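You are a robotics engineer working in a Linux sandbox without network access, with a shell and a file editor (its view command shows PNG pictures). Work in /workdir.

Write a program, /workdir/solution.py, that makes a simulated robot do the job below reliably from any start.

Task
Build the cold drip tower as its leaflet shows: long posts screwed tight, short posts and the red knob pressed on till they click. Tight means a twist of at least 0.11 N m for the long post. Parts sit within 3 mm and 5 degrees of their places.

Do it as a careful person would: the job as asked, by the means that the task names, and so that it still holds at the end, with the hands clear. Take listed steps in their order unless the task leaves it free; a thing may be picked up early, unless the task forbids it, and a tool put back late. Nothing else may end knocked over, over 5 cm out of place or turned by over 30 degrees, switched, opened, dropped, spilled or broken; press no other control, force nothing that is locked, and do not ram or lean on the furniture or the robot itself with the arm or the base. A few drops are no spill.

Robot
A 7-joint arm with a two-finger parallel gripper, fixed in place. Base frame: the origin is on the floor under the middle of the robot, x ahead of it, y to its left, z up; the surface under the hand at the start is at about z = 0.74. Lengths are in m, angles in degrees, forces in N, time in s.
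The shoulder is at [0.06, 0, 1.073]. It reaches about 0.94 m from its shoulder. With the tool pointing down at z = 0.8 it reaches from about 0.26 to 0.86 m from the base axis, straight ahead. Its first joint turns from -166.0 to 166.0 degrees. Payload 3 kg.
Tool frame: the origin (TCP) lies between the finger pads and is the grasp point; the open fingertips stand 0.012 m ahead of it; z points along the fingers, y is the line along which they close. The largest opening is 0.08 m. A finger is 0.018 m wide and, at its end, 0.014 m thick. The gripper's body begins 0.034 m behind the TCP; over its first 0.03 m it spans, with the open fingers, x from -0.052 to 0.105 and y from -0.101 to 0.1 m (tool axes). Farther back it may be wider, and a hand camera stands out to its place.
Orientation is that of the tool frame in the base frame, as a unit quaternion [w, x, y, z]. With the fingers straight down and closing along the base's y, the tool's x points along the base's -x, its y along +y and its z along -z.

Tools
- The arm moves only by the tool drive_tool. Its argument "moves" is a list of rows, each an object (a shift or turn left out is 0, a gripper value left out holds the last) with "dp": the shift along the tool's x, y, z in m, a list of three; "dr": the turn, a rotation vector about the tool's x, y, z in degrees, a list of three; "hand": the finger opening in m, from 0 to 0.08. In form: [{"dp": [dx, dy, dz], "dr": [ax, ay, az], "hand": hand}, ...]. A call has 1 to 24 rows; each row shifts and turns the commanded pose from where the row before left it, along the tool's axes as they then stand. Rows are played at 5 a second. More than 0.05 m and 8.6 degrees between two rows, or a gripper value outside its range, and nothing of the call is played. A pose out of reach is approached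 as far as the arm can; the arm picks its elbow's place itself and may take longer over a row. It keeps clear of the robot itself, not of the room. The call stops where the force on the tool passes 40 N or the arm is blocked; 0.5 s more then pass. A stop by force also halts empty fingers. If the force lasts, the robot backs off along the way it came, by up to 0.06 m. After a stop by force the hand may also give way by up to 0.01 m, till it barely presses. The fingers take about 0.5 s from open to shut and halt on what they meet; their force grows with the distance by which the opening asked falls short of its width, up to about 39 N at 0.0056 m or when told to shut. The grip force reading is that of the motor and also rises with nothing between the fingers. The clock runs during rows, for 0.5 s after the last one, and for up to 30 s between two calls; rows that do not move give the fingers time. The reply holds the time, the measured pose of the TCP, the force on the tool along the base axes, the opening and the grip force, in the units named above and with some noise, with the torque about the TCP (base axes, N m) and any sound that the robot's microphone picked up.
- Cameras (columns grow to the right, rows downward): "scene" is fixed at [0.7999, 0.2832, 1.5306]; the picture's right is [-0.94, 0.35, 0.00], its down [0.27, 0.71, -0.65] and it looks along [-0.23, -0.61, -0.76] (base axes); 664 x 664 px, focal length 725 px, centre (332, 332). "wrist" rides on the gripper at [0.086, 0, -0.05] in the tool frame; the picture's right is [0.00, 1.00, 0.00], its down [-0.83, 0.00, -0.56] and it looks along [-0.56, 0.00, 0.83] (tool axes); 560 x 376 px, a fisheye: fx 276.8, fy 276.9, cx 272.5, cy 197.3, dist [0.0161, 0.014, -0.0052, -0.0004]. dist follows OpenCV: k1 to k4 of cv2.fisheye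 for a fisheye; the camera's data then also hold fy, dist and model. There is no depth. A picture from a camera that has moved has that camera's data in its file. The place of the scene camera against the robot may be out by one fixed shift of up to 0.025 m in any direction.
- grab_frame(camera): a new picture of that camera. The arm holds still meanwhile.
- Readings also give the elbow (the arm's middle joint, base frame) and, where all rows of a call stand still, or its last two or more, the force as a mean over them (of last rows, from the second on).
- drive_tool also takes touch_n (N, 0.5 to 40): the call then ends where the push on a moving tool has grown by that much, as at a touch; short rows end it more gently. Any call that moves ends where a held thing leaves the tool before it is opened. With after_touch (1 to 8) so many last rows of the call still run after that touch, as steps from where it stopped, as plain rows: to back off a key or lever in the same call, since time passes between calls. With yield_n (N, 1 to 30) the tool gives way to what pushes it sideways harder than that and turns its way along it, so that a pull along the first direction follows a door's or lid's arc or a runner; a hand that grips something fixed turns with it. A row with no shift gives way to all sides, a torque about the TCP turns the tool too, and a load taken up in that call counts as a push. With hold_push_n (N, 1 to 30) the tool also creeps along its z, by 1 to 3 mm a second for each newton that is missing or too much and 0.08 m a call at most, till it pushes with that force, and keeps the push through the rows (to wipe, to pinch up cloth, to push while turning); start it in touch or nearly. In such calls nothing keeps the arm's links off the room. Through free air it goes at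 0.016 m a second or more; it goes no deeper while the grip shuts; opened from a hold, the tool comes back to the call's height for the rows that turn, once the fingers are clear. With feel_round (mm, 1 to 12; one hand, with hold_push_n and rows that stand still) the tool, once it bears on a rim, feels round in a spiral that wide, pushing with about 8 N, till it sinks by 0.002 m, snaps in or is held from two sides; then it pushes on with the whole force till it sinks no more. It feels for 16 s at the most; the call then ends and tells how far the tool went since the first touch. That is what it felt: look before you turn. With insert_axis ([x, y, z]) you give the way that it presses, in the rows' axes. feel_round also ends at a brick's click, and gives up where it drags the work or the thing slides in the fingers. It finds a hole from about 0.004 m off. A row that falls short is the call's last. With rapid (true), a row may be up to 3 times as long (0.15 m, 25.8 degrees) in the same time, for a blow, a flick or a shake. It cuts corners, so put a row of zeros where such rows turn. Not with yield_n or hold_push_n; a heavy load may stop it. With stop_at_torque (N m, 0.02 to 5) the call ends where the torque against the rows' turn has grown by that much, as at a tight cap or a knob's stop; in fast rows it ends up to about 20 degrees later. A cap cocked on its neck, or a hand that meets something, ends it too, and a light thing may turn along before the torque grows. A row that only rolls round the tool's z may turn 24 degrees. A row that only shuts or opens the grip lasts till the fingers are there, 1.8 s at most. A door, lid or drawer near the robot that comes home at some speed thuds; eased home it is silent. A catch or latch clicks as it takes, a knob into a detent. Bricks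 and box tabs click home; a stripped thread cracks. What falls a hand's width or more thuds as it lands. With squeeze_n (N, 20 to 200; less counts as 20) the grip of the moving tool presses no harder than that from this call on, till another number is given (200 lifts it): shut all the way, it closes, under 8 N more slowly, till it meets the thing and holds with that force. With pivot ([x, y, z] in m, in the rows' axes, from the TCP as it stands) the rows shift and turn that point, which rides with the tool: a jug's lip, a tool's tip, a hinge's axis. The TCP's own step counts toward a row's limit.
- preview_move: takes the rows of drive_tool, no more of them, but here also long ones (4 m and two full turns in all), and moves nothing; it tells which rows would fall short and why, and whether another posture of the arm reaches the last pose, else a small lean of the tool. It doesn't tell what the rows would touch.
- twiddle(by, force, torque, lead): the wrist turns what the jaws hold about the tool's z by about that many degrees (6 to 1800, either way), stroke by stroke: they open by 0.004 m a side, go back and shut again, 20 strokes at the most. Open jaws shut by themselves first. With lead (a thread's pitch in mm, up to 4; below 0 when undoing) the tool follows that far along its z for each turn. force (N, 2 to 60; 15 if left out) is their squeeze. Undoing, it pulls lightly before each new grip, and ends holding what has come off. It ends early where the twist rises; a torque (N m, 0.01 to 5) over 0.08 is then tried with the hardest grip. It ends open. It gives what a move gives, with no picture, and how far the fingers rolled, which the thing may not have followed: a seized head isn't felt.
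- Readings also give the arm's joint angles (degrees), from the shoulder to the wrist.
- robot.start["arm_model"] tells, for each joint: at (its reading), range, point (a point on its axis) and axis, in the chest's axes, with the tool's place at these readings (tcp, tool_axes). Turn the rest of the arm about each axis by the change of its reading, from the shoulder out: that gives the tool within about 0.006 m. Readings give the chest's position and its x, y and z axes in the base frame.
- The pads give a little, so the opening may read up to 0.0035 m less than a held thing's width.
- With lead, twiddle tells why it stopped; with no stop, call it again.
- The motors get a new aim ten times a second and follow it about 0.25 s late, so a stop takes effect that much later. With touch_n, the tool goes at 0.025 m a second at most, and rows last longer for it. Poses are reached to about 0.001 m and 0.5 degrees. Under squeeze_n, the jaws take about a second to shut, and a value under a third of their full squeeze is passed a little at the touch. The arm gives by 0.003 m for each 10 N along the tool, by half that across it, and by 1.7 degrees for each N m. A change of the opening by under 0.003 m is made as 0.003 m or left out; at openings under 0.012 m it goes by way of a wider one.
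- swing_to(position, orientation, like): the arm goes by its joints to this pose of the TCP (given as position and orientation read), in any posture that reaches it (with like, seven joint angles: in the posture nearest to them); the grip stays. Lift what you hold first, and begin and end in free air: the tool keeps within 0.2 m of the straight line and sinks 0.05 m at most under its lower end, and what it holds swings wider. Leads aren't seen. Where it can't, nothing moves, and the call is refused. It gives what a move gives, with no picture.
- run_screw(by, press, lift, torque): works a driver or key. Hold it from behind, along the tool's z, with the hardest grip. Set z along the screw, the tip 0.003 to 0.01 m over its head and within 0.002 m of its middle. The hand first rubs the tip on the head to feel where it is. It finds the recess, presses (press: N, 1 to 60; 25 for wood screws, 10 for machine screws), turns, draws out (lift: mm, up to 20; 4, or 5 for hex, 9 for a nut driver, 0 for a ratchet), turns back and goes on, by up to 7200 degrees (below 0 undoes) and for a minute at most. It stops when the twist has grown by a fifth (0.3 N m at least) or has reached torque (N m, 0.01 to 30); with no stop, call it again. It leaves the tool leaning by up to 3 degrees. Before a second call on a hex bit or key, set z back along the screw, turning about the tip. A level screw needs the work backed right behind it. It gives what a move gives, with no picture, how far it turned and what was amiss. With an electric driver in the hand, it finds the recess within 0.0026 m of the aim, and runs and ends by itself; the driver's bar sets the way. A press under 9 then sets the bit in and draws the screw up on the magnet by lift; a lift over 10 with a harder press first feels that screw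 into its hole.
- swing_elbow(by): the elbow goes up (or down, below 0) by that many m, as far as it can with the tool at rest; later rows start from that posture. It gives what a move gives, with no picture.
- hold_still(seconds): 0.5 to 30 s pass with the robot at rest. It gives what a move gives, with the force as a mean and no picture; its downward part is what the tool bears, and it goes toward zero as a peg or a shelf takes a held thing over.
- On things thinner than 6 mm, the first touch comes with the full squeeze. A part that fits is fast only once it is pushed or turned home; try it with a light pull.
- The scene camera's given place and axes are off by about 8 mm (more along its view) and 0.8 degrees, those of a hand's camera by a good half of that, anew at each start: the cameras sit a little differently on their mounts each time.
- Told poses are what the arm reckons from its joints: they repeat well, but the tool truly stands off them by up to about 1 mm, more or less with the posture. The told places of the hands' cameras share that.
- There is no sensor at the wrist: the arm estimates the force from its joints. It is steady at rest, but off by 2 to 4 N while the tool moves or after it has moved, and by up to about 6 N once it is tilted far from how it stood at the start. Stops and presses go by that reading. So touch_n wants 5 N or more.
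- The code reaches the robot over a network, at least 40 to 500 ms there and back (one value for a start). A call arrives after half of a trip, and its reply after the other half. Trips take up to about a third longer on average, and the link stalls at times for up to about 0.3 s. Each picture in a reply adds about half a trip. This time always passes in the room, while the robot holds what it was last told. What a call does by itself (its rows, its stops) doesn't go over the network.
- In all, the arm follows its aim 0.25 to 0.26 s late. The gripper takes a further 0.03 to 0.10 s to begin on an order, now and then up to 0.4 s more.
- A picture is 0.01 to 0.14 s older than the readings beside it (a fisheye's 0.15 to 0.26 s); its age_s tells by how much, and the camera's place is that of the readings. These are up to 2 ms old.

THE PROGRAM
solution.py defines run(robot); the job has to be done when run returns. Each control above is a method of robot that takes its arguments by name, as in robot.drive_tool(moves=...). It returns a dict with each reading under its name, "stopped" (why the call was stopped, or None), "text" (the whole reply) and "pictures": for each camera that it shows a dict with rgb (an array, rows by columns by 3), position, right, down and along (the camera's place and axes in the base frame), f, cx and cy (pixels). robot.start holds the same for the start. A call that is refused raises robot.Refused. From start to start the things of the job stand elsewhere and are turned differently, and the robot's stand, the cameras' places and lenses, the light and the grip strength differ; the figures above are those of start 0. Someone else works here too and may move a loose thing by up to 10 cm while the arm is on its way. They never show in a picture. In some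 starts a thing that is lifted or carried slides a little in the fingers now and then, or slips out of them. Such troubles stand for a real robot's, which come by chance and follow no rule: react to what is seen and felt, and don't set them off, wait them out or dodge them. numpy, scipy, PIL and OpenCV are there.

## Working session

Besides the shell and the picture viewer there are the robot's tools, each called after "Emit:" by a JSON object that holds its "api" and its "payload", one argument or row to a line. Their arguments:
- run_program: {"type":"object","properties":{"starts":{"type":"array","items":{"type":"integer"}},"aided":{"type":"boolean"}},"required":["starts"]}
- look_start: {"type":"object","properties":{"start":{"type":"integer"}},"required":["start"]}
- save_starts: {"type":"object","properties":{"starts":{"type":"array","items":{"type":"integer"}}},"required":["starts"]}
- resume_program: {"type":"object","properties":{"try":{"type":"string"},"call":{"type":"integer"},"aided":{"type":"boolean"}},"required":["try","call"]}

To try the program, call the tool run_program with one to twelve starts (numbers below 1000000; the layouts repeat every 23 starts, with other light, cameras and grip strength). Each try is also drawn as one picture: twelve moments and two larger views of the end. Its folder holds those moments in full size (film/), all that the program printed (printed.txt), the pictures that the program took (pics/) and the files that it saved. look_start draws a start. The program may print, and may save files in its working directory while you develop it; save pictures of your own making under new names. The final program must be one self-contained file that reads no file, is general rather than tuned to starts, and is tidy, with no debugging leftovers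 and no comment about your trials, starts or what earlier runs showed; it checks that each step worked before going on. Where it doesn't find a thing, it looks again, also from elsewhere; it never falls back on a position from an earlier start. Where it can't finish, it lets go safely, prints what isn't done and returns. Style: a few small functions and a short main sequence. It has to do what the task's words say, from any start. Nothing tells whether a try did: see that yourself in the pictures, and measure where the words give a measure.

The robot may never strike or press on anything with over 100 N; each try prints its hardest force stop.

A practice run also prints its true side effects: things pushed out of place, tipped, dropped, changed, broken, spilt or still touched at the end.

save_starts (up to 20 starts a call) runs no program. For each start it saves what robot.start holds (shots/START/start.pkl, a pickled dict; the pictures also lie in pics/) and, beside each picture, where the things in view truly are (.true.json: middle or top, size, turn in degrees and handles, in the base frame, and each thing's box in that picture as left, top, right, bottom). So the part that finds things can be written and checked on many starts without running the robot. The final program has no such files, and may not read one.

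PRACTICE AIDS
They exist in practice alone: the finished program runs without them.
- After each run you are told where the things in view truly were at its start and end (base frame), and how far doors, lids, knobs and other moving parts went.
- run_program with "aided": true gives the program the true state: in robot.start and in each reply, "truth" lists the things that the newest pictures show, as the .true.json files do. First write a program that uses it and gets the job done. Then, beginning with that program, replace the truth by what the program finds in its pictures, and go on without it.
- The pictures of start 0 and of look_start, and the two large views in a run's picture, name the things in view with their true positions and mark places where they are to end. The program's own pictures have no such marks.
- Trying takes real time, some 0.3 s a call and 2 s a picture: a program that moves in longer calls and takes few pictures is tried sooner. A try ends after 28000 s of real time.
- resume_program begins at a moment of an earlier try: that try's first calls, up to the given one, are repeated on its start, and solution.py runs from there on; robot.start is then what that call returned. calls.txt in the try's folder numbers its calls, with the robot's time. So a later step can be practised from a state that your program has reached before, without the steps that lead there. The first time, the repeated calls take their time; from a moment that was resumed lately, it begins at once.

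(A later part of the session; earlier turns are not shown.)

```bash
cd /workdir && cat src/c_find.py src/d_arm.py
```

```text
# ---------------------------------------------------------------- finding the parts

# Colours against the table's, as logarithms: the ranges of red over green, blue over green, and green.
WALNUT = (0.10, 0.28), (-0.24, -0.06), (-0.85, -0.05)
BEECH = (0.15, 0.26), (-0.38, -0.24), (-0.60, 0.05)
PALE = (0.14, 0.25), (-0.36, -0.23), (-0.15, 0.40)
BRASS = (0.10, 0.25), (-0.75, -0.24), (-0.70, 0.30)
AMBER = (0.22, 0.45), (-0.45, -0.22), (-0.75, -0.30)
GREEN = (-0.50, -0.14), (-0.30, -0.08), (-0.45, 0.20)
BLUE = (-0.35, -0.12), (0.13, 0.38), (-0.60, 0.00)
RED = (0.55, 1.30), (-0.15, 0.15), (-1.20, -0.20)
BLACK = (-0.05, 0.05), (-0.04, 0.07), (-1.50, -0.60)
WHITE = (-0.03, 0.04), (-0.04, 0.06), (0.22, 0.80)
STEEL = (-0.03, 0.03), (0.0, 0.07), (-0.70, 0.80)
GREY = (-0.03, 0.04), (-0.04, 0.04), (-0.35, 0.30)
TAPE = (0.10, 0.24), (-0.90, -0.40), (-0.05, 0.45)
CLEAR = (-0.10, -0.045), (-0.05, 0.0), (-0.15, 0.25)

# How each kind shows: how many there are, the colour, the heights and radii between which it lies, a clear rim.
Look = namedtuple("Look", "count colour heights inner outer rim")
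LOOKS = {
    "base": Look(1, WALNUT, [15], 42, 62, Ring(33, 36)),
    "large shelf": Look(1, WALNUT, [8], 26, 62, Ring(23, 8)),
    "small shelf": Look(1, WALNUT, [8], 24, 42, Ring(21, 8)),
    "long post": Look(4, BEECH, [15, 56, 95], 0, 8, None),
    "short post": Look(4, BLACK, [8, 36, 56], 0, 5, None),
    "rod": Look(1, BRASS, [42, 56, 68], 0, 2, None),
    "knob": Look(1, RED, [8], 0, 8, None),
    "amber glass": Look(1, AMBER, [36], 0, 22, Ring(27, 56)),
    "blue glass": Look(1, BLUE, [36], 0, 24, Ring(29, 56)),
    "collar": Look(1, GREEN, [15], 6, 20, Ring(23, 15)),
    "lid": Look(1, PALE, [15], 8, 26, Ring(29, 15)),
    "coaster": Look(1, PALE, [8], 0, 25, Ring(27, 8)),
    "filter": Look(1, WHITE, [4], 8, 16, Ring(18, 4)),
    "spreader": Look(1, STEEL, [15], 0, 24, Ring(26.5, 15)),
    "carafe": Look(1, CLEAR, [36], 0, 22, Ring(20, 60)),
    "stand": Look(0, STEEL, [4], 12, 18, None),
    "brass tip": Look(0, BRASS, [1, 5], 0, 2, None),
}
ROD_FOOT = 6.0
# The kinds that can topple, and how far they then lean.
TOPPLED = {"long post": [90], "short post": [90], "rod": [90], "knob": [90], "amber glass": [76, 90],
           "blue glass": [61, 90], "carafe": [90], "filter": [111]}


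def likeness(tones, colour):
    """How well the tones agree with a colour, from 0 to 1."""
    red, green, blue = np.moveaxis(tones, -1, 0)
    off = sum(((value - np.clip(value, *span)) / width) ** 2 for value, span, width
              in zip((red - green, blue - green, green), colour, (0.03, 0.03, 0.1)))
    return 1 / (1 + off * off)


class Overhead:
    """The pictures, laid out on level planes over a square round the centre."""
    STEP = 2.5
    X, Y = np.meshgrid(*[np.arange(-28, 29) * STEP] * 2)

    def __init__(self, views, centre, reach):
        span = np.arange(-reach, reach + 1, self.STEP)
        self.grid = np.dstack(np.meshgrid(span + centre[0], span + centre[1], centre[2])).astype(np.float32)
        self.views, self.layers = views, {}

    def mean(self, height, measure):
        """The mean over the views of a measure of their tones on the plane at that height."""
        if height not in self.layers:
            self.layers[height] = [self.lay_out(view, self.grid + np.float32(UP * height)) for view in self.views]
        total, weights = 0, 0.15
        for layer in self.layers[height]:
            tones, weight = layer[..., :3].astype(np.float32), layer[..., 3:].astype(np.float32)
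            total, weights = total + np.atleast_3d(measure(tones)) * weight, weights + weight
        return total / weights

    @staticmethod
    def lay_out(view, points):
        uv = view.project(points)
        weight = sample(view.open_area, uv) * np.minimum(1, (330 / length(points - view.eye)) ** 4)
        return np.dstack([sample(view.tone, uv), weight]).astype(np.float16)

    @staticmethod
    def peaks(score):
        tops = score * (score >= cv2.dilate(score, np.ones((13, 13))))
        return np.unravel_index(np.argsort(-tops, axis=None)[:30], score.shape)

    def standing(self, kind):
        """Upright things of that kind at the places that look most like it, the best first."""
        look, x, y = LOOKS[kind], self.X, self.Y
        r = np.hypot(x, y) + 1e-6
        disc = (r >= look.inner) & (r <= look.outer + 1)
        colour = np.mean([self.mean(z, lambda tones: likeness(tones, look.colour)) for z in look.heights], 0)
        around = abs(r - look.outer - 9) < 3
        score = cv2.filter2D(colour, -1, disc / disc.sum() - (0 if look.rim else around / around.sum()))
        if look.rim:
            ring = np.exp(-((r - look.rim.r) / 2) ** 2)
            flow = self.mean(look.rim.z, lambda tones: edge_flow(tones, 0.012))
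            score *= sum(cv2.filter2D(flow[..., i], -1, ring * k / r ** 2 / ring.sum())
                         for i, k in enumerate((x * x - y * y, 2 * x * y))) + 0.05
        return [Thing(kind, p + UP * ROD_FOOT * (kind == "rod")) for p in self.grid[self.peaks(score)]]

    def lying(self, kind, lean):
        """The same for toppled things, each either way round."""
        shape = Thing(kind, np.zeros(3), turn([0, lean, 0]))
        shape = shape.at(-shape.middle)
        height = -shape.bottom
        colour = self.mean(height, lambda tones: likeness(tones, LOOKS[kind].colour))
        scores = []
        for yaw in range(0, 180, 6):
            gaps = shape.distance(np.dstack([self.X, self.Y, 0 * self.X]) @ turn(UP * yaw))
            inside, around = gaps < 0, abs(gaps - 7) < 3
            scores.append(cv2.filter2D(colour, -1, inside / inside.sum() - 0.5 * around / around.sum()))
        best = self.peaks(np.max(scores, 0))
        return [shape.nudged(np.r_[p + UP * height, 0, 0, yaw + flip])
                for p, yaw in zip(self.grid[best], 6 * np.argmax(scores, 0)[best]) for flip in (0, 180)]


def colour_match(thing, views, others):
    """How well the pictures show the thing's colour where it should be, from 0 to 1."""
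    look = LOOKS[thing.kind]
    steps = np.arange(40)
    r = np.sqrt(np.linspace(look.inner ** 2, look.outer ** 2, 40))
    heights = np.minimum(np.resize(look.heights, 40), thing.height - 1)
    points, values = thing.world(np.c_[r * np.cos(2.4 * steps), r * np.sin(2.4 * steps), heights]), [[0]]
    for view in views:
        match = likeness(sample(view.tone, view.project(points)), look.colour)
        for board in [other for other in others if look.colour is CLEAR and not other.round]:
            shows_through = board.hides(view.eye, 3 * points - 2 * view.eye, 0)
            match[shows_through] = match[shows_through].clip(0.35)
        values.append(match[view.sees(points, others)])
    return float(np.concatenate(values).mean())


def nearest_views(thing, views):
    views = [view for view in views if view.sees(thing.middle[None], []).any()] or views
    return sorted(views, key=lambda view: length(view.eye - thing.middle))[:5]


def examine(guess, views, others, reach=4, swing=45, trust=0.0):
    """Fits a thing that rests near the guess. The score weighs its edges and, the less the trust, its colour."""
    views, others = nearest_views(guess, views), neighbours(guess, others)
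    turns = lattice(0 if guess.round and not guess.fallen else swing, 130 / max(guess.radius, guess.height / 2), 1)
    guesses = [guess.spun(angle) for angle in turns]
    fit = refine(slide(guesses, views[:3], others, lattice(reach, 1.2, *LEVEL)), views, others)
    return weigh(fit, views, others, trust)


def weigh(fit, views, others, trust):
    """Weighs the score of the edges by the colour. Clear glass has faint edges; a post's pin tells its ends apart."""
    thing = fit.thing
    weight = min(1, trust + 1.5 * colour_match(thing, views, others)) * (1.4 if LOOKS[thing.kind].colour is CLEAR else 1)
    if thing.fallen and any(other.distance(thing.points).min() < -4 for other in others):
        weight *= 0.8
    if thing.fallen and thing.kind.endswith("post"):
        weight *= 0.8 + 0.3 * colour_match(tip_of(thing), views, others)
    return fit._replace(score=fit.score * weight)


def tip_of(thing):
    return Thing("brass tip", thing.world(UP * (thing.height - 8)), thing.rot)


def recognise(part, view, others, reach=8):
    """Fits a part that should be where it was last known to be."""
    return examine(part, [view], [other for other in others if other is not part], reach, 0.75 * reach, 0.5)


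def search(kind, overhead, others, count, barred=()):
    """The best fit for a part that stands or lies on the plane, outside the barred places."""
    fits = []
    for guesses in [overhead.standing(kind)] + [overhead.lying(kind, lean) for lean in TOPPLED.get(kind, [])]:
        for guess in [g for g in guesses if all(other.distance(g.middle) > 1 for other in [*others, *barred])][:count]:
            slender = guess.height > 8 * guess.radius
            fits.append(examine(guess, overhead.views, others, *((16, 8 if slender else 90) if guess.fallen else ())))
    return best_settled(fits, overhead.views, others)


def best_settled(fits, views, others, trust=0.0):
    fits = sorted(fits, key=lambda fit: -fit.score)[:3]
    return max((settle(fit, views, others, trust) for fit in fits), key=lambda fit: fit.score, default=NOTHING)


def fit_freely(guess, views, others, trust=0.0):
    views, others = nearest_views(guess, views), neighbours(guess, others)
    return weigh(refine(guess, views, others, (9,) * 6, (9, 9, 7, 7, 5, 4, 3, 2, 1.5)), views, others, trust)


def settle(fit, views, others, trust=0.0):
    """Lets the fit rise, lean and turn over, if that suits the pictures clearly better."""
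    def merit(free):
        turned_over = 1 if free.thing.kind in ("coaster", "large shelf", "small shelf") else 0.04
        return free.score - free.thing.inverted * turned_over - 0.1 * np.clip(TABLE - 2 - free.thing.bottom, 0, 3)

    free = max((fit_freely(guess, views, others, trust) for guess in (fit.thing, fit.thing.flipped())), key=merit)
    return free if len(views) > 1 and merit(free) > merit(fit) + 0.08 else fit


def tumbled(kind, views, others, centre):
    """Guesses for a part that may lean on anything: a swarm of poses creeps to where all pictures show its colour."""
    def coloured(points):
        colour, seen = np.moveaxis(sum(sample(m, view.project(points)) for m, view in zip(maps, views)), -1, 0)
        return (colour / (seen + 0.5)) ** 2

    def merit(points):
        taken = [points[..., 2] < TABLE - 1] + [other.distance(points) < -1 for other in others]
        return coloured(points) - 2 * np.any(taken, 0)

    maps = [np.dstack([cv2.GaussianBlur(likeness(view.tone, LOOKS[kind].colour), (0, 0), 1.5) * view.open_area,
                       view.open_area]) for view in views]
    others = [other for other in others if length(other.pos[:2] - centre[:2]) < 260]
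    shape, chance = Thing(kind, np.zeros(3)), np.random.default_rng(0)
    own = chance.choice(skin(shape.solids, 3) - shape.middle, 70)
    spots = centre + chance.uniform(-1, 1, (200000, 3)) * 150
    spots = spots[np.argsort(-coloured(spots))[:20000]]
    pos, rot, best = spots[np.argsort(-merit(spots))[:int(shape.radius * 20)]], np.zeros((250, 3, 3)), np.full(250, -9.0)
    pos, rot[:] = chance.choice(pos, 250), np.eye(3)
    for size in np.geomspace(30, 1, 170):
        new_pos = pos + chance.normal(0, size / 3, (250, 3))
        new_rot = turn(chance.normal(0, 2 * size, (250, 3))) @ rot
        score = merit(new_pos[:, None] + own @ new_rot.transpose(0, 2, 1)).mean(1)
        up = score > best
        pos[up], rot[up], best[up] = new_pos[up], new_rot[up], score[up]
    tumbled.best = np.sort(best)[::-1]  #DEV
    return [shape.at(pos[i] - rot[i] @ shape.middle, rot[i]) for i in np.argsort(-best)]


def overlap(a, b):
    return length(a.pos[:2] - b.pos[:2]) < a.solids[0].hx + b.solids[0].hx - 3


def find(kinds, overhead, known):
    """The best fits for the kinds listed (a kind may come more than once) that keep clear of the known things."""
    fits, found, wanted = [], [], list(kinds)
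    for kind in dict.fromkeys(kinds):
        guesses = [g for g in overhead.standing(kind) if not any(overlap(g, k) for k in known)]
        fits += [examine(guess, overhead.views, known) for guess in guesses[:LOOKS[kind].count + 4]]
    find.fits = fits  #DEV
    for fit in sorted(fits, key=lambda f: -f.score):
        taken = known + [f.thing for f in found]
        if fit.thing.kind in wanted and not any(overlap(fit.thing, other) for other in taken):
            wanted.remove(fit.thing.kind)
            found.append(fit)
    return found


def find_leaflet(points, views):
    """The leaning leaflet and its prop, as a fan of sheets: from the spots printed on its front, then from its edges."""
    lean, best = 30.0, np.zeros(len(points), bool)
    for yaw in azimuth(np.median(points, 0)) + np.arange(-70, 70.0):
        depth = points @ turn(UP * yaw) @ turn([0, lean, 0])[:, 0]
        on = abs(depth - np.median(depth)) < 4
        if on.sum() > best.sum():
            best, facing = on, turn(UP * yaw)
    if best.sum() < 30:
        raise Trouble("the leaflet is not to be seen")
    x, y, z = (points[best] @ facing).T
    ridge = [np.median(x + (TABLE + 265 - z) * np.tan(np.radians(lean))), np.percentile(y, [0.4, 99.6]).mean(), TABLE + 265]
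    front = Thing("leaflet front", facing @ ridge, facing @ turn([0, lean - 90, 0]))
    front = slide([front.spun(angle) for angle in range(-2, 3)], views, [], lattice(18, 0.5, facing[:, 1]))
    front = refine(front, views, [], (1, 2, 0.01, 0.01, 0.01, 0.5)).thing
    return [Thing("leaflet", front.pos, front.rot @ turn([0, 90 - lean + angle, 0]), [box(15, 212, -306, 0, 14)])
            for angle in (lean, 18, 6)]


class Patches:
    """Marked patches of the table, taken as solid up to a height."""

    def __init__(self, overhead, marked, height):
        marked = cv2.morphologyEx(marked.astype(np.uint8), cv2.MORPH_OPEN, np.ones((5, 5)))
        self.gaps = cv2.distanceTransform(1 - marked, cv2.DIST_L2, 5) * overhead.STEP
        self.corner, self.top = overhead.grid[0, 0, :2], TABLE + height

    def distance(self, points):
        gaps = sample(self.gaps, (points[..., :2] - self.corner) / Overhead.STEP)
        return np.maximum(gaps, points[..., 2] - self.top)


def find_clutter(overhead, things):
    """Apart from the known things: where the table is not seen to be free, where it is taped, and what is tall on it."""
    def bare(tones):
        return likeness(tones, GREY) * np.exp(-cv2.blur(length(edge_flow(tones, 0.02)), (7, 7)) / 0.25)

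    gaps = np.min([thing.distance(overhead.grid + UP * 20) for thing in things], 0)
    low, high, seen, tape = (overhead.mean(z, measure)[..., 0] for z, measure in (
        (4, bare), (56, bare), (56, np.ones_like), (4, lambda tones: cv2.blur(likeness(tones, TAPE), (15, 15)))))
    return (Patches(overhead, (gaps > 30) & (tape < 0.1) & (low < 0.25), 300), Patches(overhead, tape > 0.2, 20),
            Patches(overhead, (gaps > 55) & (seen > 0.4) & (tape < 0.1) & (np.maximum(high, low) < 0.15 * seen), 65))


# ---------------------------------------------------------------- the arm

Pose = namedtuple("Pose", "pos rot")
DOWN = np.diag([-1.0, 1.0, -1.0])
UPPER_ARM, FOREARM, STRETCH, CEILING = 326.6, 392.7, 715.5, 1125.0
CAMERA, CAMERA_AXIS = np.array([86.0, 0.0, -50.0]), np.array([-0.56, 0.0, 0.83])


def frame(yaw, tilt=0.0):
    """Tool axes: pointing down, turned by yaw, then tilted so that the camera's side rises."""
    return turn(UP * yaw) @ DOWN @ turn([0, tilt, 0])


def raised(pose, by):
    return Pose(pose.pos + UP * by, pose.rot)


def tilt_of(pose):
    return float(np.degrees(np.arccos(np.clip(-pose.rot[2, 2], -1, 1))))


def to_coordinates(pose):
    """A pose as azimuth, reach, height, roll and two leans. Straight lines in these suit the arm's joints."""
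    angle = azimuth(pose.pos)
    roll, *leans = Rotation.from_matrix(turn(UP * -angle) @ pose.rot @ DOWN).as_euler("zyx", degrees=True)
    return np.r_[angle, length(pose.pos[:2] - SHOULDER[:2]), pose.pos[2], (roll + 135) % 360 - 135, leans]


def from_coordinates(c):
    return Pose(polar(*c[:3]), turn(UP * c[0]) @ Rotation.from_euler("zyx", c[3:], degrees=True).as_matrix() @ DOWN)


def way_between(a, b, step):
    """Poses that lead from a to b, at most a step and 7.5 degrees apart."""
    p, q = to_coordinates(a), to_coordinates(b)
    d = q - p
    shift = length([np.radians(d[0]) * max(p[1], q[1]), d[1], d[2]])
    spin = np.hypot(abs(d[0] + d[3]) + abs(d[0]) / 2, 1.3 * length(d[4:]))
    count = int(max(shift / step, spin / 7.5)) + 1
    return [from_coordinates(p + d * (i + 1) / count) for i in range(count)]


class Arm:
    """The robot, with its latest readings."""

    def __init__(self, robot):
        self.robot, self.camera_errors, self.bumps, self.clicked = robot, [], [], False
        self.note(robot.start)

    def note(self, reply):
        w, x, y, z = reply["orientation"]
        self.pose = Pose(np.array(reply["position"]) * 1000, Rotation.from_quat([x, y, z, w]).as_matrix())
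        self.width, self.reply = reply["grip_width"] * 1000, reply
        self.clicked |= any(sound in str(reply.get("heard")) for sound in ("snap", "click"))

    def call(self, control, **arguments):
        try:
            self.note(getattr(self.robot, control)(**arguments))
        except self.robot.Refused as refusal:
            raise Trouble(f"the robot refused a move ({refusal})") from refusal
        log_call(self, control, arguments)  #DEV

    def follow(self, way, **options):
        """Drives through the poses; tells whether it came to their end."""
        for first in range(0, len(way), 24):
            poses = [self.pose] + way[first:first + 24]
            rows = [{"dp": (a.rot.T @ (b.pos - a.pos) / 1000).round(6).tolist(),
                     "dr": turn_between(a.rot, b.rot).round(3).tolist()} for a, b in zip(poses, poses[1:])]
            self.call("drive_tool", moves=rows, **options)
            if self.reply["stopped"] or length(self.pose.pos - poses[-1].pos) > 8:
                return False
        return True

    def move(self, *poses, step=35.0, still=0):
        """Drives through free air by way of the poses; more slowly where the way leads down."""
        way = [pose for a, b in zip((self.pose,) + poses, poses)
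               for pose in way_between(a, b, min(step, 15) if b.pos[2] < a.pos[2] - 5 else step)]
        came = self.follow(way + way[-1:] * still)
        if not came and not self.reply["stopped"] and length(self.pose.pos - way[-1].pos) < 30:
            came = self.follow(way_between(self.pose, way[-1], 10))
        if not came:
            why = self.reply["stopped"] or "out of reach"
            if "left the tool" in why:
                raise Trouble("a part has slipped from the fingers")
            self.bumps.append(Bump(*self.pose))
            raise Trouble(f"the arm did not get through ({why})")

    def elbow_aside(self):
        return abs(self.reply["joint angles"][2])

    def reset_posture(self):
        """Swings the upper arm back into the upright plane through the hand, which stays where it is."""
        like = [azimuth(self.pose.pos), 6, 0, 108, 0, 65, -45]
        self.call("swing_to", position=self.reply["position"], orientation=self.reply["orientation"], like=like)

    def feel_to(self, pose, force=6.0):
        """Goes slowly toward the pose, and stops at a touch."""
        self.follow(way_between(self.pose, pose, max(2.0, length(pose.pos - self.pose.pos) / 23)), touch_n=force)

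    def press(self, force):
        """Pushes straight down. The joints give outward under that load, so the aim leans toward the robot."""
        way = turn(UP * azimuth(self.pose.pos)) @ [-4, 0, -26]
        self.feel_to(Pose(self.pose.pos + way, self.pose.rot), force)

    def jaws(self, opening):
        for _ in range(2):
            self.call("drive_tool", moves=[{"hand": float(np.clip(opening, 0, 80)) / 1000}, {}], squeeze_n=60)
            if not self.reply["stopped"]:
                return

    def look(self):
        view = View(self.robot.grab_frame(camera="wrist")["pictures"]["wrist"], *self.pose, self.width)
        for error in self.camera_errors:
            view.correct(error)
        log_view(view)  #DEV
        return view


# ---------------------------------------------------------------- keeping clear

class Bump(Pose):
    """A pose in which the arm was held up, by something that the pictures did not show."""

    def distance(self, points):
        return np.full(points.shape[:-1], np.inf)

    def near(self, pose):
        return length(pose.pos - self.pos) < 35 and length(turn_between(pose.rot, self.rot)) < 22


def hand_points(opening):
    solids = hand_shape(opening)
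    return np.vstack([skin(solids[:2] + FITTINGS, 17), skin(solids[2:], 9)])


def wrist_place(pose):
    flange = pose.pos - 210 * pose.rot[:, 2]
    outward = np.cross(pose.rot[:, 2], np.cross(flange - SHOULDER, pose.rot[:, 2]))
    return flange - 88 * outward / length(outward)


def stretch(pose):
    return length(wrist_place(pose) - SHOULDER)


def wrist_bend(pose):
    """How much more steeply the hand points down than the forearm. Near 0 two joints line up, and the arm swings about."""
    wrist = wrist_place(pose) - SHOULDER
    cosine = (wrist @ wrist + FOREARM ** 2 - UPPER_ARM ** 2) / (2 * length(wrist) * FOREARM)
    upright = turn(UP * heading(wrist))[:, ::2]
    return heading(wrist @ upright) - np.degrees(np.arccos(min(1, cosine))) - 12 - heading(pose.rot[:, 2] @ upright)


def strain(pose):
    """Above 0 near the end of the arm's reach or of its wrist's roll, above 1 beyond it."""
    return max(0, stretch(pose) - STRETCH + 8, abs(to_coordinates(pose)[3] - 45) - 151) / 8


def reachable(pose):
    return strain(pose) < 1 and stretch(pose) > 230 and pose.pos[2] < CEILING and wrist_place(pose)[2] > TABLE + 108


def clearance(poses, points, obstacles):
    """For each pose, the least gap between the obstacles and the points (in the tool's axes) or the forearm."""
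    hands = np.array([points @ pose.rot.T + pose.pos for pose in poses])
    wrists = np.array([wrist_place(pose) for pose in poses])[:, None]
    forearms = wrists + np.linspace(0, 0.5, 7)[:, None] * (SHOULDER + UP * 100 - wrists)
    left = np.cross(UP, wrists - SHOULDER)
    forearms = np.hstack([forearms, forearms[:, :4] + 65 * left / length(left)[..., None] + UP * 20])
    gaps = np.full(len(poses), 99.0)
    for obstacle in obstacles:
        if isinstance(obstacle, Bump):
            gaps[[obstacle.near(pose) for pose in poses]] = -1
        gaps = np.minimum(gaps, obstacle.distance(forearms).min(1) - 75)
        near = obstacle.distance(hands[:, ::12]).min(1) < 90
        if near.any():
            gaps[near] = np.minimum(gaps[near], obstacle.distance(hands[near]).min(1))
    return gaps


def best_pose(poses, points, obstacles, least, roll=45.0, headroom=60):
    """Of the poses that the hand can come down to, the one with most room, least lean and a roll near the given one."""
    poses = [p for p in poses if reachable(p) and reachable(raised(p, headroom))
             and (points @ p.rot[2]).min() + p.pos[2] > TABLE - 2]
    if not poses:
        return None
    gaps = np.min([clearance([raised(p, by) for p in poses], points, obstacles) for by in (0, 22, 45, 70, 100, 130)], 0)
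    c = np.array([to_coordinates(p) for p in poses])
    merit = np.minimum(gaps, 18) - 0.012 * abs(c[:, 3] - roll) - 0.15 * length(c[:, 4:]) - 100 * (gaps < least)
    merit += 0.05 * c[:, 4] - [6 * strain(p) + 12 * abs(p.rot[2, 1]) + 0.3 * max(0, 12 - wrist_bend(p)) for p in poses]
    best_pose.gap = gaps[merit.argmax()]  #DEV
    return poses[merit.argmax()] if gaps.max() >= least else None


def within_reach(pose):
    """The pose, drawn toward the robot as far as it takes."""
    c = to_coordinates(pose)
    c[2] = min(c[2], CEILING)
    while stretch(from_coordinates(c)) > STRETCH:
        c[1] -= 4
    return from_coordinates(c)


def route(start, goal, points, obstacles, floor):
    """A way from start to goal that keeps above the floor, off the table, and over what stands between them."""
    across = [start] + way_between(start, goal, 25)
    lowest = [TABLE + 22 - min((points @ p.rot[2]).min(), (wrist_place(p) - p.pos)[2] - 95) for p in across[1:-1]]
    heights = np.r_[start.pos[2], np.maximum(lowest, min(start.pos[2], goal.pos[2])), goal.pos[2]].clip(floor)

    def lifted(i):
        return within_reach(raised(across[i], heights[i] - across[i].pos[2]))

    tight = np.arange(1, len(across) - 1)
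    while len(tight) and heights.max() < CEILING:
        tight = tight[clearance([lifted(i) for i in tight], points, obstacles) < 22]
        heights[tight] += 15
    heights = maximum_filter1d(heights, 3)
    heights = np.minimum(np.maximum.accumulate(heights), np.maximum.accumulate(heights[::-1])[::-1])
    return [lifted(i) for i in range(len(across))] + [goal]
```

```bash
cd /workdir && cat src/e_job.py
```

```text
# ---------------------------------------------------------------- the work place

# Survey poses: azimuth from the middle of the work, reach, height, roll and tilt.
SURVEY = [(-33, 490, 1000, 0, 15), (0, 520, 1000, 0, 15), (30, 530, 1000, 0, 15), (15, 620, 980, 90, 0),
          (30, 700, 1000, 180, 34), (10, 680, 980, 180, 34), (-10, 680, 980, 180, 34), (-30, 700, 1000, 180, 34),
          (-14, 580, 980, 90, 0)]
SURE = 0.2
ORIGIN = Pose(np.zeros(3), np.eye(3))


class Bench:
    """What stands where, and what the hand holds."""

    def __init__(self, robot):
        self.arm = Arm(robot)
        self.loose, self.tower, self.fixed, self.done = [], [], [], []
        self.held = self.grip = self.lost = self.cover = self.tape = self.middle = None
        _S["bench"] = self  #DEV

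    def others(self, part=None):
        return [t for t in self.loose + self.tower if t is not part and t is not self.held]

    def movable(self):
        return [t for t in self.loose if t.kind not in ("rod", "stand")]

    def obstacles(self, part=None):
        return self.others(part) + self.fixed + self.arm.bumps

    def carried(self):
        """Where the held part is."""
        return self.grip.moved_with(ORIGIN, self.arm.pose)

    def tool_for(self, place):
        """The tool pose that brings the held part to the place."""
        rot = place.rot @ self.grip.rot.T
        return Pose(place.pos - rot @ self.grip.pos, rot)

    def go(self, goal):
        points, floor = hand_points(self.arm.width), TABLE + 160
        if self.held:
            points, floor = np.vstack([points, self.grip.points]), TABLE
        self.arm.move(*route(self.arm.pose, goal, points, self.obstacles(), floor), still=3)

    def travel(self, goal):
        """Goes to the pose, and keeps the elbow from drifting aside."""
        self.go(goal)
        if self.arm.elbow_aside() > 25:
            self.arm.call("swing_elbow", by=0.3)
            self.arm.move(goal, still=2)
        if self.arm.elbow_aside() > 40:
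            self.go(from_coordinates([azimuth(goal.pos), 590, 1090, 45, 0, 0]))
            self.arm.reset_posture()
            self.go(goal)


def sweep(bench, aside=0):
    """Pictures of the whole table."""
    views = []
    for angle, r, z, roll, tilt in SURVEY:
        angle += bench.middle + aside
        pose = Pose(polar(angle, r, z), frame(angle + roll, tilt))
        while clearance([pose], hand_points(80), bench.obstacles())[0] < 20:
            pose = within_reach(raised(pose, 20))
        bench.travel(pose)
        views.append(bench.arm.look())
    return views


def look_around(bench, spot, distance, rolls):
    """Pictures of a spot from several sides."""
    views = []
    for roll in rolls:
        axes = [frame(azimuth(spot) + roll + more, tilt) for more in (-30, -15, 0, 15, 30) for tilt in (0, 17, 34, 50)]
        for farther in (0, 50, 110):
            poses = [Pose(spot - rot @ (CAMERA + (distance + farther) * CAMERA_AXIS), rot) for rot in axes]
            poses = [raised(p, min(0, CEILING - 5 - p.pos[2])) for p in poses if wrist_bend(p) > 10]
            pose = best_pose(poses, hand_points(bench.arm.width), bench.obstacles(), 15, roll, 0)
            if pose:
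                bench.travel(pose)
                views.append(bench.arm.look())
                break
    return views or [bench.arm.look()]


def correct_camera(arm, views, error):
    arm.camera_errors.append(error)
    for view in views:
        view.correct(error)


def find_parts(bench, views):
    """All the parts, and the pictures laid out over the table. Looks again from elsewhere if some are missing."""
    kinds = [kind for kind, look in LOOKS.items() for _ in range(look.count)]
    for aside in (-12, 12, None):
        overhead = Overhead(views, polar(bench.middle, 600, TABLE), 620)
        fits = find(kinds, overhead, [])
        log("found", [(f.thing.kind, round(f.score, 2)) for f in fits[-4:]])  #DEV
        missing = Counter(kinds) - Counter(fit.thing.kind for fit in fits if fit.score > 0.6 * SURE)
        if not missing:
            return [fit.thing for fit in fits], overhead
        if aside:
            views += sweep(bench, aside)
    raise Trouble(f"not to be seen: {', '.join(missing)}")


def survey(bench):
    """Looks over the table, learns how the camera sits, and finds the parts and what is in the way."""
    scene = bench.arm.robot.start["pictures"]["scene"]
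    eye, along = np.array(scene["position"]) * 1000, np.array(scene["along"])
    bench.middle = azimuth(eye + along * (TABLE - eye[2]) / along[2])
    views = sweep(bench)
    pairs = match_features(views)
    correct_camera(bench.arm, views, error_from_features(views, pairs))
    points, miss, sound = intersect(views, pairs, np.zeros(6))
    bench.fixed = find_leaflet(points[sound & (abs(miss) < 0.6) & (points[:, 2] > TABLE + 15)], views)
    parts, overhead = find_parts(bench, views)
    base, rod = first_of("base", parts), first_of("rod", parts)
    parts.append(examine(Thing("stand", rod.pos - UP * ROD_FOOT), views, parts, 2).thing)
    bench.tower, bench.loose = [base], [part for part in parts if part is not base]
    bench.cover, bench.tape, clutter = find_clutter(overhead, parts + bench.fixed)
    bench.fixed.append(clutter)
    views += look_around(bench, base.middle, 170, (150, 45, -60))
    for reach in (4, 3, 2, 1.5, 1.5):
        correct_camera(bench.arm, views, error_from_edges(views, parts, reach))
    log("camera", np.sum(bench.arm.camera_errors[1:], 0))  #DEV


def first_of(kind, things):
    return next(thing for thing in things if thing.kind == kind)


def notice_moves(bench, view):
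    """Follows loose parts that are no longer where they were, as far as the picture shows them."""
    for part in bench.movable():
        others = bench.others(part)
        if length(part.middle - view.eye) > 330 or not view.sees(part.points + UP, others).all():
            continue
        if recognise(part, view, others, 4).score < SURE / 2:
            for fit in find([part.kind], Overhead([view], np.r_[part.pos[:2], TABLE], 140), others):
                log("  NOTICED", part.kind, fit.score, fit.thing.pos - part.pos)  #DEV
                if fit.score > 1.5 * SURE:
                    part.take_place(fit.thing)


def guesses_on_tower(bench, part, views):
    """Fits for a part that has come down on the tower: on a board, on its top, or askew in its own place."""
    kind, others = part.kind, bench.others(part)
    tops = [board.world(UP * board.solids[0].z1) for board in bench.tower if not board.round]
    fits = [search(kind, Overhead(views, top, 80), others, 4) for top in tops]
    perched = Thing(kind, np.r_[tops[0][:2], max(t.pos[2] + t.height for t in bench.tower)])
    fits.append(settle(examine(perched, views, others, 30, 0), views, others))
    place = place_of(next_step(bench), bench.tower)
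    if place.kind == kind:
        tips = [turn(UP * angle) @ [[lean / 4, 0], [0, lean], [lean / 3, 0]] for angle in range(0, 360, 45) for lean in (12, 26)]
        fits.append(best_settled([fit_freely(place.nudged(tip.T.ravel()), views, others) for tip in tips], views, others))
    return fits


def best_guesses(bench, part, views, reach):
    """Where the pictures may show a part that has gone, the likeliest place first."""
    others, spot = bench.others(part), np.r_[part.pos[:2], TABLE]
    views = [view.without(others) for view in views]
    fits = [search(part.kind, Overhead(views, spot, reach), others, 6, [bench.cover])]
    if fits[0].score < 2.5 * SURE:
        guesses = tumbled(part.kind, nearest_views(part, views), others, spot + UP * 140)
        fits.append(best_settled([fit_freely(guess, views, others) for guess in guesses[:16]], views, others))
        fits += guesses_on_tower(bench, part, views)
    log("  AGAIN", part.kind, [(i, round(f.score, 2), f.thing.middle.round(), round(f.thing.lean)) for i, f in enumerate(fits) if f.score > 0.1])  #DEV
    barred = [bench.cover] + [other for other in others if other.kind == part.kind]
    fits = [fit for fit in fits if fit.count > 30 and all(place.distance(fit.thing.middle) > 0 for place in barred)]
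    return sorted(fits, key=lambda fit: -fit.score) or [NOTHING]


def look_closer(bench, fits, views, others):
    """Settles between the guesses round the likeliest one, in pictures from nearby."""
    best = fits[0].thing
    close = look_around(bench, best.middle, 170, (170, 70, -40))
    views = [view.without(others) for view in close + nearest_views(best, views)[:3 - len(close)]]
    guesses = [fit.thing.spun(angle) for fit in fits for angle in (0, 180) if length(fit.thing.middle - best.middle) < 30]
    return best_settled([examine(guess, views, others, 14, 20, 0.35) for guess in guesses], views, others, 0.35)


def find_again(bench, part):
    """Looks for a part that has gone: near its last place, then all over the table."""
    bench.lost = part
    bench.arm.jaws(80)
    for aside in (None, 0, 14):
        spot = np.r_[part.pos[:2], (TABLE + part.pos[2]) / 2]
        views = look_around(bench, spot, 270, (0, 90, 170)) if aside is None else sweep(bench, aside)
        fit, *_ = fits = best_guesses(bench, part, views, 220 if aside is None else 600)
        if fit.score > SURE / 3 and (fit.score < 2.5 * SURE or fit.thing.lean > 2):
            fit = look_closer(bench, fits, views, bench.others(part))
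            log("  CLOSER", fit.score, fit.thing.middle, round(fit.thing.lean))  #DEV
        if fit.score > 1.25 * SURE:
            bench.lost = None
            return part.take_place(fit.thing)
    raise Trouble(f"the {part.kind} is not to be seen")


# ---------------------------------------------------------------- taking and putting down

# Where each kind is held: the height of the grasp point above its foot, and its width there.
GRIPS = {
    "coaster": (15.8, 54), "carafe": (42, 54), "collar": (18, 46), "long post": (97, 22),
    "large shelf": (14.5, 43.6), "amber glass": (48, 54.2), "filter": (45, 7.8), "spreader": (19.5, 54.2),
    "short post": (58, 15.2), "small shelf": (14.5, 24.8), "blue glass": (48, 58), "rod": (66, 7.2),
    "lid": (19.5, 57.8), "knob": (15, 21),
}
LOWER_GRIPS = {"long post": [45, 14], "short post": [22, 7], "rod": [20]}
TILTS = (0, 10, 20, 30, 40, 48, 54, -12, -18, -23, -28)


def fingertip_drop(tilt):
    return abs(frame(0, tilt)[2]) @ [9, 0, 12]


def grasp_poses(part, tilts, foot=0.0):
    """Tool poses that hold a part from its upper side. A shelf is held between its hole and an edge."""
    height, width = GRIPS[part.kind]
    if part.round:
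        outward = heading(part.local(2 * part.pos - [*SHOULDER[:2], part.pos[2]]))
        spots = [(np.zeros(3), outward + roll) for roll in (*range(-165, 196, 15), 188, 201)]
    else:
        out = [0, part.solids[0].hx - width / 2, 0]
        spots = [(turn(UP * side) @ out, side + flip) for side in (0, 90, 180, 270) for flip in (0, 180)]
    return [Pose(part.world(spot + UP * max(height, foot + 2 + fingertip_drop(tilt))), part.rot @ frame(yaw, tilt))
            for (spot, yaw), tilt in product(spots, tilts)]


def lying_grasps(part, skews):
    """Tool poses that hold a toppled part. Gripped askew, it turns into line as the fingers shut."""
    fingers, yaw = skin(hand_shape(opening_for(part))[2:], 30), heading(part.rot[:, 2])
    spots = part.world(np.outer([5 + 0.75 * GRIPS[part.kind][0]] + LOWER_GRIPS.get(part.kind, []), UP))
    poses, floor = [], max(TABLE, part.bottom) + 0.3
    tilts, rolls = (-35, -16, 0, 16, 30, 46, 54, 66), (0, -12, 12, -30, 30)
    for spot, flip, tilt, roll, skew in product(spots, (0, 180), tilts, rolls, skews):
        sideways = turn(turn(UP * (yaw + skew))[:, 0] * roll)
        rot = sideways @ frame(yaw + skew + flip, tilt)
        lift = max(3, (floor - spot[2] - (fingers @ rot[2]).min()) / sideways[2, 2])
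        if lift < fingertip_drop(tilt) - 2.5:
            poses.append(Pose(spot + lift * sideways[:, 2], rot))
    return poses


def lined_up(part, pose):
    """Where the part is once the fingers have shut on it in that pose."""
    if abs(pose.rot[:, 1] @ part.rot[:, 2]) < 0.05:
        return part.at(part.pos)
    skew = (heading(pose.rot[:, 1]) - heading(part.rot[:, 2])) % 180 - 90
    return part.moved_with(pose, Pose(pose.pos, turn(UP * skew) @ pose.rot))


def lean_left(grip, drop=0):
    """How far a part in that grip still leans when the hand has turned as far as the table lets it."""
    tilt, height = heading([-grip.rot[2, 2], grip.rot[0, 2]]), grip.local(ORIGIN.pos)[2] + drop
    return np.clip(tilt, -20 - 0.42 * height, min(76, 48 + 0.6 * height)) - tilt


def can_stand(grip):
    return abs(lean_left(grip)) < min(30, 60 * grip.radius / grip.height)


def opening_for(part, skew=0.0):
    return min(80, GRIPS[part.kind][1] + (14 + 0.6 * skew if part.fallen else 10))


def widest_opening(part, pose, obstacles):
    """The opening to come down with: wider than it has to be, if the fingers have room for that."""
    least = opening_for(part, length(turn_between(part.rot, lined_up(part, pose).rot)))
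    wider = [] if part.fallen else [least + 12, least + 6]
    return next((opening for opening in wider if clearance([pose], hand_points(opening), obstacles)[0] > 5), least)


def choose_grasp(part, obstacles, least=3):
    """The best pose to take the part in: with the hand upright if there is room for that."""
    points = hand_points(opening_for(part))
    if part.inverted:
        return best_pose(grasp_poses(part.flipped(), (-22, -28, 54), part.solids[0].z0), points, obstacles, least)
    if not part.fallen or part.kind not in TOPPLED:
        pose = part.lean < 35 and best_pose(grasp_poses(part, TILTS[:1]), points, obstacles, max(least, 5))
        return pose or best_pose(grasp_poses(part, TILTS), points, obstacles, least)
    pose = best_pose([p for p in lying_grasps(part, [0]) if can_stand(part.moved_with(p, ORIGIN))], points, obstacles, least)
    for skew in (0, 15, 30, 42):
        poses = [] if pose else lying_grasps(part, {-skew, skew})
        poses = [p for p in poses if all(o.distance(lined_up(part, p).points).min() > -3 for o in obstacles)]
        pose = pose or best_pose(poses, hand_points(opening_for(part, skew)), obstacles, least)
    return pose


def push_start(part, way, obstacles):
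    """The pose from which the shut fingers can push the part that way: at its middle, or else near an end."""
    axes, points = turn(UP * heading(way)), hand_points(0)
    ahead, aside, _ = (part.points @ axes).T
    for y in aside.min() + np.ptp(aside) * np.array([0.5, 0.12, 0.88]):
        tip = axes @ [ahead[abs(aside - y) < 12].min() - 20, y, part.bottom + 3]
        hands = [(frame(azimuth(tip) + roll, tilt), fingertip_drop(tilt)) for roll in range(-105, 196, 15) for tilt in TILTS]
        poses = [Pose(tip + np.r_[-8 * rot[:2, 2], drop], rot) for rot, drop in hands]
        for share in (0, 1, 0.33, 0.67):
            later = [Pose(pose.pos + share * way, pose.rot) for pose in poses]
            poses = poses and list(compress(poses, (clearance(later, points, obstacles) > 1) & list(map(reachable, later))))
        pose = best_pose(poses, points, obstacles + [part], 1)
        if pose:
            return pose
    return None


def rake(bench, part):
    """Pushes a part that the fingers cannot get round toward open ground in easy reach, and finds it again."""
    def room(way, share):
        return min(obstacle.distance(part.points + share * way).min() for obstacle in obstacles)

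    def remoteness(way):
        return max(0, abs(length((part.middle + way - SHOULDER)[:2]) - 570) - 130)

    arm, obstacles = bench.arm, bench.obstacles(part)
    ways = [turn(UP * (heading(part.rot[:, 2]) + angle))[:, 0] * 85 for angle in range(0, 360, 10)]
    ways = [way for way in ways if min(room(way, share) for share in (0.2, 0.45, 0.7)) > min(0, room(way, 0)) - 2]
    for way in sorted(ways, key=lambda way: remoteness(way) - min(50, room(way, 0.7))):
        pose = push_start(part, way, obstacles)
        if pose:
            log("RAKE", part.kind, way, to_coordinates(pose), best_pose.gap)  #DEV
            bench.travel(raised(pose, 60))
            arm.jaws(0)
            arm.feel_to(pose, 7)
            if length(arm.pose.pos - pose.pos) < 8:
                arm.feel_to(Pose(arm.pose.pos + way, pose.rot), 7)
                arm.move(Pose(arm.pose.pos - way / 20, pose.rot))
            else:
                arm.bumps.append(Bump(*pose))
            arm.move(within_reach(raised(arm.pose, 60)), step=12)
            part.take_place(part.at(part.pos + 0.7 * way))
            return find_again(bench, part)
    raise Trouble(f"the hand cannot get at the {part.kind}")


def make_room(bench, part):
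    """Moves aside loose parts, or else this one, until the hand can get at it; gives the pose to take it in."""
    movable = [t for t in bench.movable() if t is not part]
    for _ in range(5):
        pose = choose_grasp(part, bench.obstacles(part))
        if pose:
            return pose
        pose = choose_grasp(part, [t for t in bench.obstacles(part) if t not in movable], 0.5)
        way = [raised(pose, by) for by in (0, 30, 70)] if pose else []
        blockers = [t for t in movable if way and clearance(way, hand_points(opening_for(part)), [t]).min() < 3]
        if pose and not blockers:
            return pose
        blocker = next((t for t in blockers if choose_grasp(t, bench.obstacles(t))), None)
        if blocker:
            log("ROOM for", part.kind)  #DEV
            take(bench, blocker)
            set_down(bench, part)
        else:
            rake(bench, part)
    raise Trouble(f"the hand cannot get at the {part.kind}")


def hover_over(bench, part):
    """Brings the open hand over the part, wherever that now is; gives the pose to take it in."""
    for _ in range(4):
        pose = make_room(bench, part)
        log("take", part.kind, to_coordinates(pose), best_pose.gap)  #DEV
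        bench.travel(raised(pose, 60))
        bench.arm.jaws(widest_opening(part, pose, bench.obstacles(part)))
        view = bench.arm.look()
        fit, before = recognise(part, view, bench.others()), part.at(part.pos)
        log("  seen", fit.score, fit.thing.pos - part.pos)  #DEV
        notice_moves(bench, view)
        if fit.score > SURE:
            hand = view.hand.at(*pose).moved_with(before, fit.thing)
            part.take_place(fit.thing)
            if clearance([hand], hand_points(bench.arm.width), bench.obstacles(part))[0] > 0:
                return Pose(hand.pos, hand.rot)
        elif length(part.pos - before.pos) < 1:
            find_again(bench, part)
    raise Trouble(f"the {part.kind} does not stay where it was seen")


def take(bench, part):
    """Grips the part, measures how it sits between the fingers, and lifts it."""
    arm, pose = bench.arm, hover_over(bench, part)
    arm.move(raised(pose, max(25, part.points[:, 2].max() + 18 - pose.pos[2])), step=20)
    arm.follow(way_between(arm.pose, pose, 5.0) + [pose] * 2, touch_n=7)
    fit = recognise(part, arm.look(), bench.others(), 3)
    log("  at", arm.pose.pos - pose.pos, fit.score, (fit.thing.pos - part.pos) @ pose.rot)  #DEV
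    if length(arm.pose.pos - pose.pos) > 4 or fit.score < SURE / 2:
        raise Trouble(f"the {part.kind} did not come between the fingers")
    arm.jaws(0)
    if not by_its_body(part, arm):
        raise Trouble(f"the fingers did not shut on the {part.kind}")
    fit = refine(lined_up(part, pose), [arm.look()], [], (1.5, 1.5, 0.05, 0.01, 0.01, 3), (7, 5, 4, 3, 2, 2))
    log("  shut", fit.score, (fit.thing.middle - part.middle) @ pose.rot)  #DEV
    bench.held, bench.grip = part, fit.thing.moved_with(arm.pose, ORIGIN)
    arm.move(raised(arm.pose, 45), step=15)
    if not by_its_body(part, arm):
        measure_grip(bench, arm.look())


def holds(bench):
    return bench.held and bench.arm.width > 3


def by_its_body(part, arm):
    """Whether the fingers span the part where they should; a post that slips may be caught by its pin."""
    return -5.5 < arm.width - GRIPS[part.kind][1] < 3


def check_grip(bench):
    if not holds(bench):
        raise Trouble(f"the {bench.held.kind} has slipped from the fingers")


def measure_grip(bench, view):
    """Finds in the picture how the held part now sits between the fingers: it may have slid down, or swung."""
    check_grip(bench)
    held, tool = bench.carried(), bench.arm.pose
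    drops = np.outer(np.arange(GRIPS[held.kind][0] - 14 - held.height, 4, 0.5), UP)
    swung = [held.moved_with(tool, Pose(tool.pos, tool.rot @ turn([0, a, 0]))) for a in range(-24, 25, 2)]
    guesses = held, slide([held], [view], [], drops), slide(swung, [view], [], lattice(14, 1.0, *tool.rot.T[::2]))
    fits = [refine(guess, [view], [], (0.15, 0.15, 3, 0.01, 0.01, 1), (4, 3, 2, 2)) for guess in guesses]
    best = np.argmax([fit.score - doubt for fit, doubt in zip(fits, (0, 0.01, 0.18))])
    log("  SLID" if best else "  grip", *[f.score for f in fits], fits[best].thing.middle - held.middle)  #DEV
    bench.grip = fits[best].thing.moved_with(tool, ORIGIN)


def lies_across(part):
    """Whether the part lies across the arm's line. The hand can then lean along it either way, to stand it up."""
    return 80 < abs((heading(part.rot[:, 2]) - azimuth(part.middle) + 180) % 360 - 180) < 112


def bring(bench, places, above, carrier=None):
    """Carries the held part to above the first of the places that suits the hand; gives that place, turned to suit."""
    for place in places:
        turned = [place.spun(angle) for angle in range(0, 360, 15 if place.round else 90)]
        poses = [bench.tool_for(p) for p in turned if not p.fallen or lies_across(p)]
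        pose = best_pose(poses, hand_points(bench.arm.width + 10), bench.obstacles(carrier), 0)
        if pose:
            log("bring", to_coordinates(pose), best_pose.gap)  #DEV
            bench.travel(raised(pose, above))
            return bench.grip.moved_with(ORIGIN, pose)
    raise Trouble(f"the hand cannot bring the {bench.held.kind} to its place")


def draw_back(arm, kind):
    """Opens the fingers a little and draws the hand up."""
    arm.jaws(13 if kind == "filter" else GRIPS[kind][1] + 12)
    arm.move(within_reach(raised(arm.pose, 24)), step=8)
    arm.move(within_reach(raised(arm.pose, 36)), step=20, still=3)


def let_go(bench):
    part, bench.held = bench.held, None
    part.take_place(bench.carried())
    draw_back(bench.arm, part.kind)


def free_spots(bench, part, shunned):
    """Bare places on the table, the best first: clear of the tower, of the shunned part, and of the arm's way to far parts."""
    def lane(thing, r):
        return length(spots - np.linspace(thing.pos, polar(azimuth(thing.pos), r, TABLE), 6)[:, None]).min(0)

    spots = np.array([polar(bench.middle + a, r, TABLE + 10) for a in range(-54, 55, 2) for r in range(430, 760, 15)])
    far = [t for t in bench.others(part) if t is shunned or length(t.pos[:2] - SHOULDER[:2]) > 800]
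    room = np.min([bench.cover.distance(spots) + 20, bench.tape.distance(spots) + 20, lane(bench.tower[0], 900) - 130]
                  + [lane(t, min(650, length(t.pos[:2] - SHOULDER[:2]))) - 80 for t in far]
                  + [t.distance(spots) for t in bench.obstacles(part)], 0) - part.radius - 40 * part.fallen
    away = length(spots[:, :2] - part.middle[:2])
    merit = np.minimum(room, 60) - 0.04 * away - 30 * (away < 50)
    log("  spot room", room[merit.argmax()])  #DEV
    return spots[np.argsort(-merit)[:200:10]] - UP * 10


def resting_places(bench, shunned):
    """Places to leave the held part: standing, leaning so that it drops on its foot, or else on its side."""
    part, grip = bench.held, bench.grip
    drops = (0, 18, 36, 54) if part.inverted else (0,)
    turned = turn(lean_left(grip, drops[-1]) * grip.rot[1])
    shape = part.at(np.zeros(3), turned if can_stand(grip) or part.inverted else part.rot)
    return [shape.at(spot - np.r_[shape.middle[:2], shape.bottom - drop])
            for spot in free_spots(bench, part, shunned) for drop in drops]


def set_down(bench, shunned=None):
    """Puts the held part on a free spot of the table, or the rod in its stand."""
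    arm, part = bench.arm, bench.held
    stand = first_of("stand", bench.loose) if part.kind == "rod" and can_stand(bench.grip) else None
    places, above = ([Thing("rod", stand.pos + UP * ROD_FOOT)], 30) if stand else (resting_places(bench, shunned), 12)
    place = bring(bench, places, above + 13, stand)
    measure_grip(bench, arm.look())
    arm.move(raised(bench.tool_for(place), above), step=5)
    arm.feel_to(raised(bench.tool_for(place), -8))
    log("  down", bench.carried().pos - place.pos)  #DEV
    let_go(bench)
    if 1 < place.lean < 45:
        place = Thing(part.kind, np.r_[place.pos[:2], TABLE])
    fit = recognise(place, arm.look(), bench.others(part))
    log("  set", fit.score, fit.thing.pos - place.pos)  #DEV
    part.take_place(fit.thing)
    if fit.score < SURE:
        find_again(bench, part)
```

```bash
cd /workdir && ls tries | tail -15 && cat dev/true.sh dev/m25.py dev/build.py && for r in 030 031; do for d in tries/${r}_*; do echo == $d; grep -E "placed|TRUE|FELT|carrier" $d/printed.txt | cut -c1-110 | head -60; done; done | head -150
```

```text
#!/bin/bash
for r in /workdir/runs/$1*; do echo -n "${r##*_} "; grep "TRUE before end" $r/log.txt | sed -E 's/.*belief \[[^]]*\]//; s/\.//g; s/\[ +/[/g; s/ +/ /g; s/-0([] ])/0\1/g'; done
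_run = run
def run(robot):
    grab = robot.grab_frame; T = {}
    class R:
        def __getattr__(s, k): return getattr(robot, k)
        def grab_frame(s, **k):
            r = grab(**k)
            for t in r.get('truth', []): T[t['name']] = t
            return r
    keep = save_state
    def ss(b, tag):
        keep(b, tag)
        if tag == 'end' and 'truth' in robot.start:
            R().grab_frame(camera='scene'); _S['calls'] += 1
            c = np.array(T['drip tower base']['centre']) * 1000; A = turn(UP * azimuth(c))
            log('TRUE before', tag, 'base', c[:2], 'belief', ((b.tower[0].pos - c) @ A)[:2], ' '.join('%s%s%s' % (''.join(w[:3] for w in k.split()[-2:]), ((np.array(t['centre']) * 1000 - c) @ A)[:2].round(), t['tilt'] or '') for k, t in T.items() if 'post' not in k and 'base' not in k and length(np.array(t['centre'][:2]) * 1000 - c[:2]) < 20))
    globals()['save_state'] = ss
    _run(R())
"""build.py final | build.py main.py [state file]"""
import sys, glob, base64, zlib
src=''.join(open(f).read() for f in sorted(glob.glob('/workdir/src/[a-y]_*.py')))
if sys.argv[1]=='final':
    src=''.join(l for l in src.splitlines(True) if '#DEV' not in l)
else:
    src+=open('/workdir/dev/log.py').read()
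    src+='STATE = %r\n'%(base64.b64encode(zlib.compress(open(sys.argv[2],'rb').read())) if len(sys.argv)>2 else None)
    if sys.argv[1]!='dev': src+=open(sys.argv[1]).read()
compile(src,'solution.py','exec'); open('/workdir/solution.py','w').write(src); print(src.count('\n'),'lines')
== tries/030_*
== tries/031_*ls: cannot access 'tries': No such file or directory
grep: tries/030_*/printed.txt: No such file or directory
grep: tries/031_*/printed.txt: No such file or directory
```

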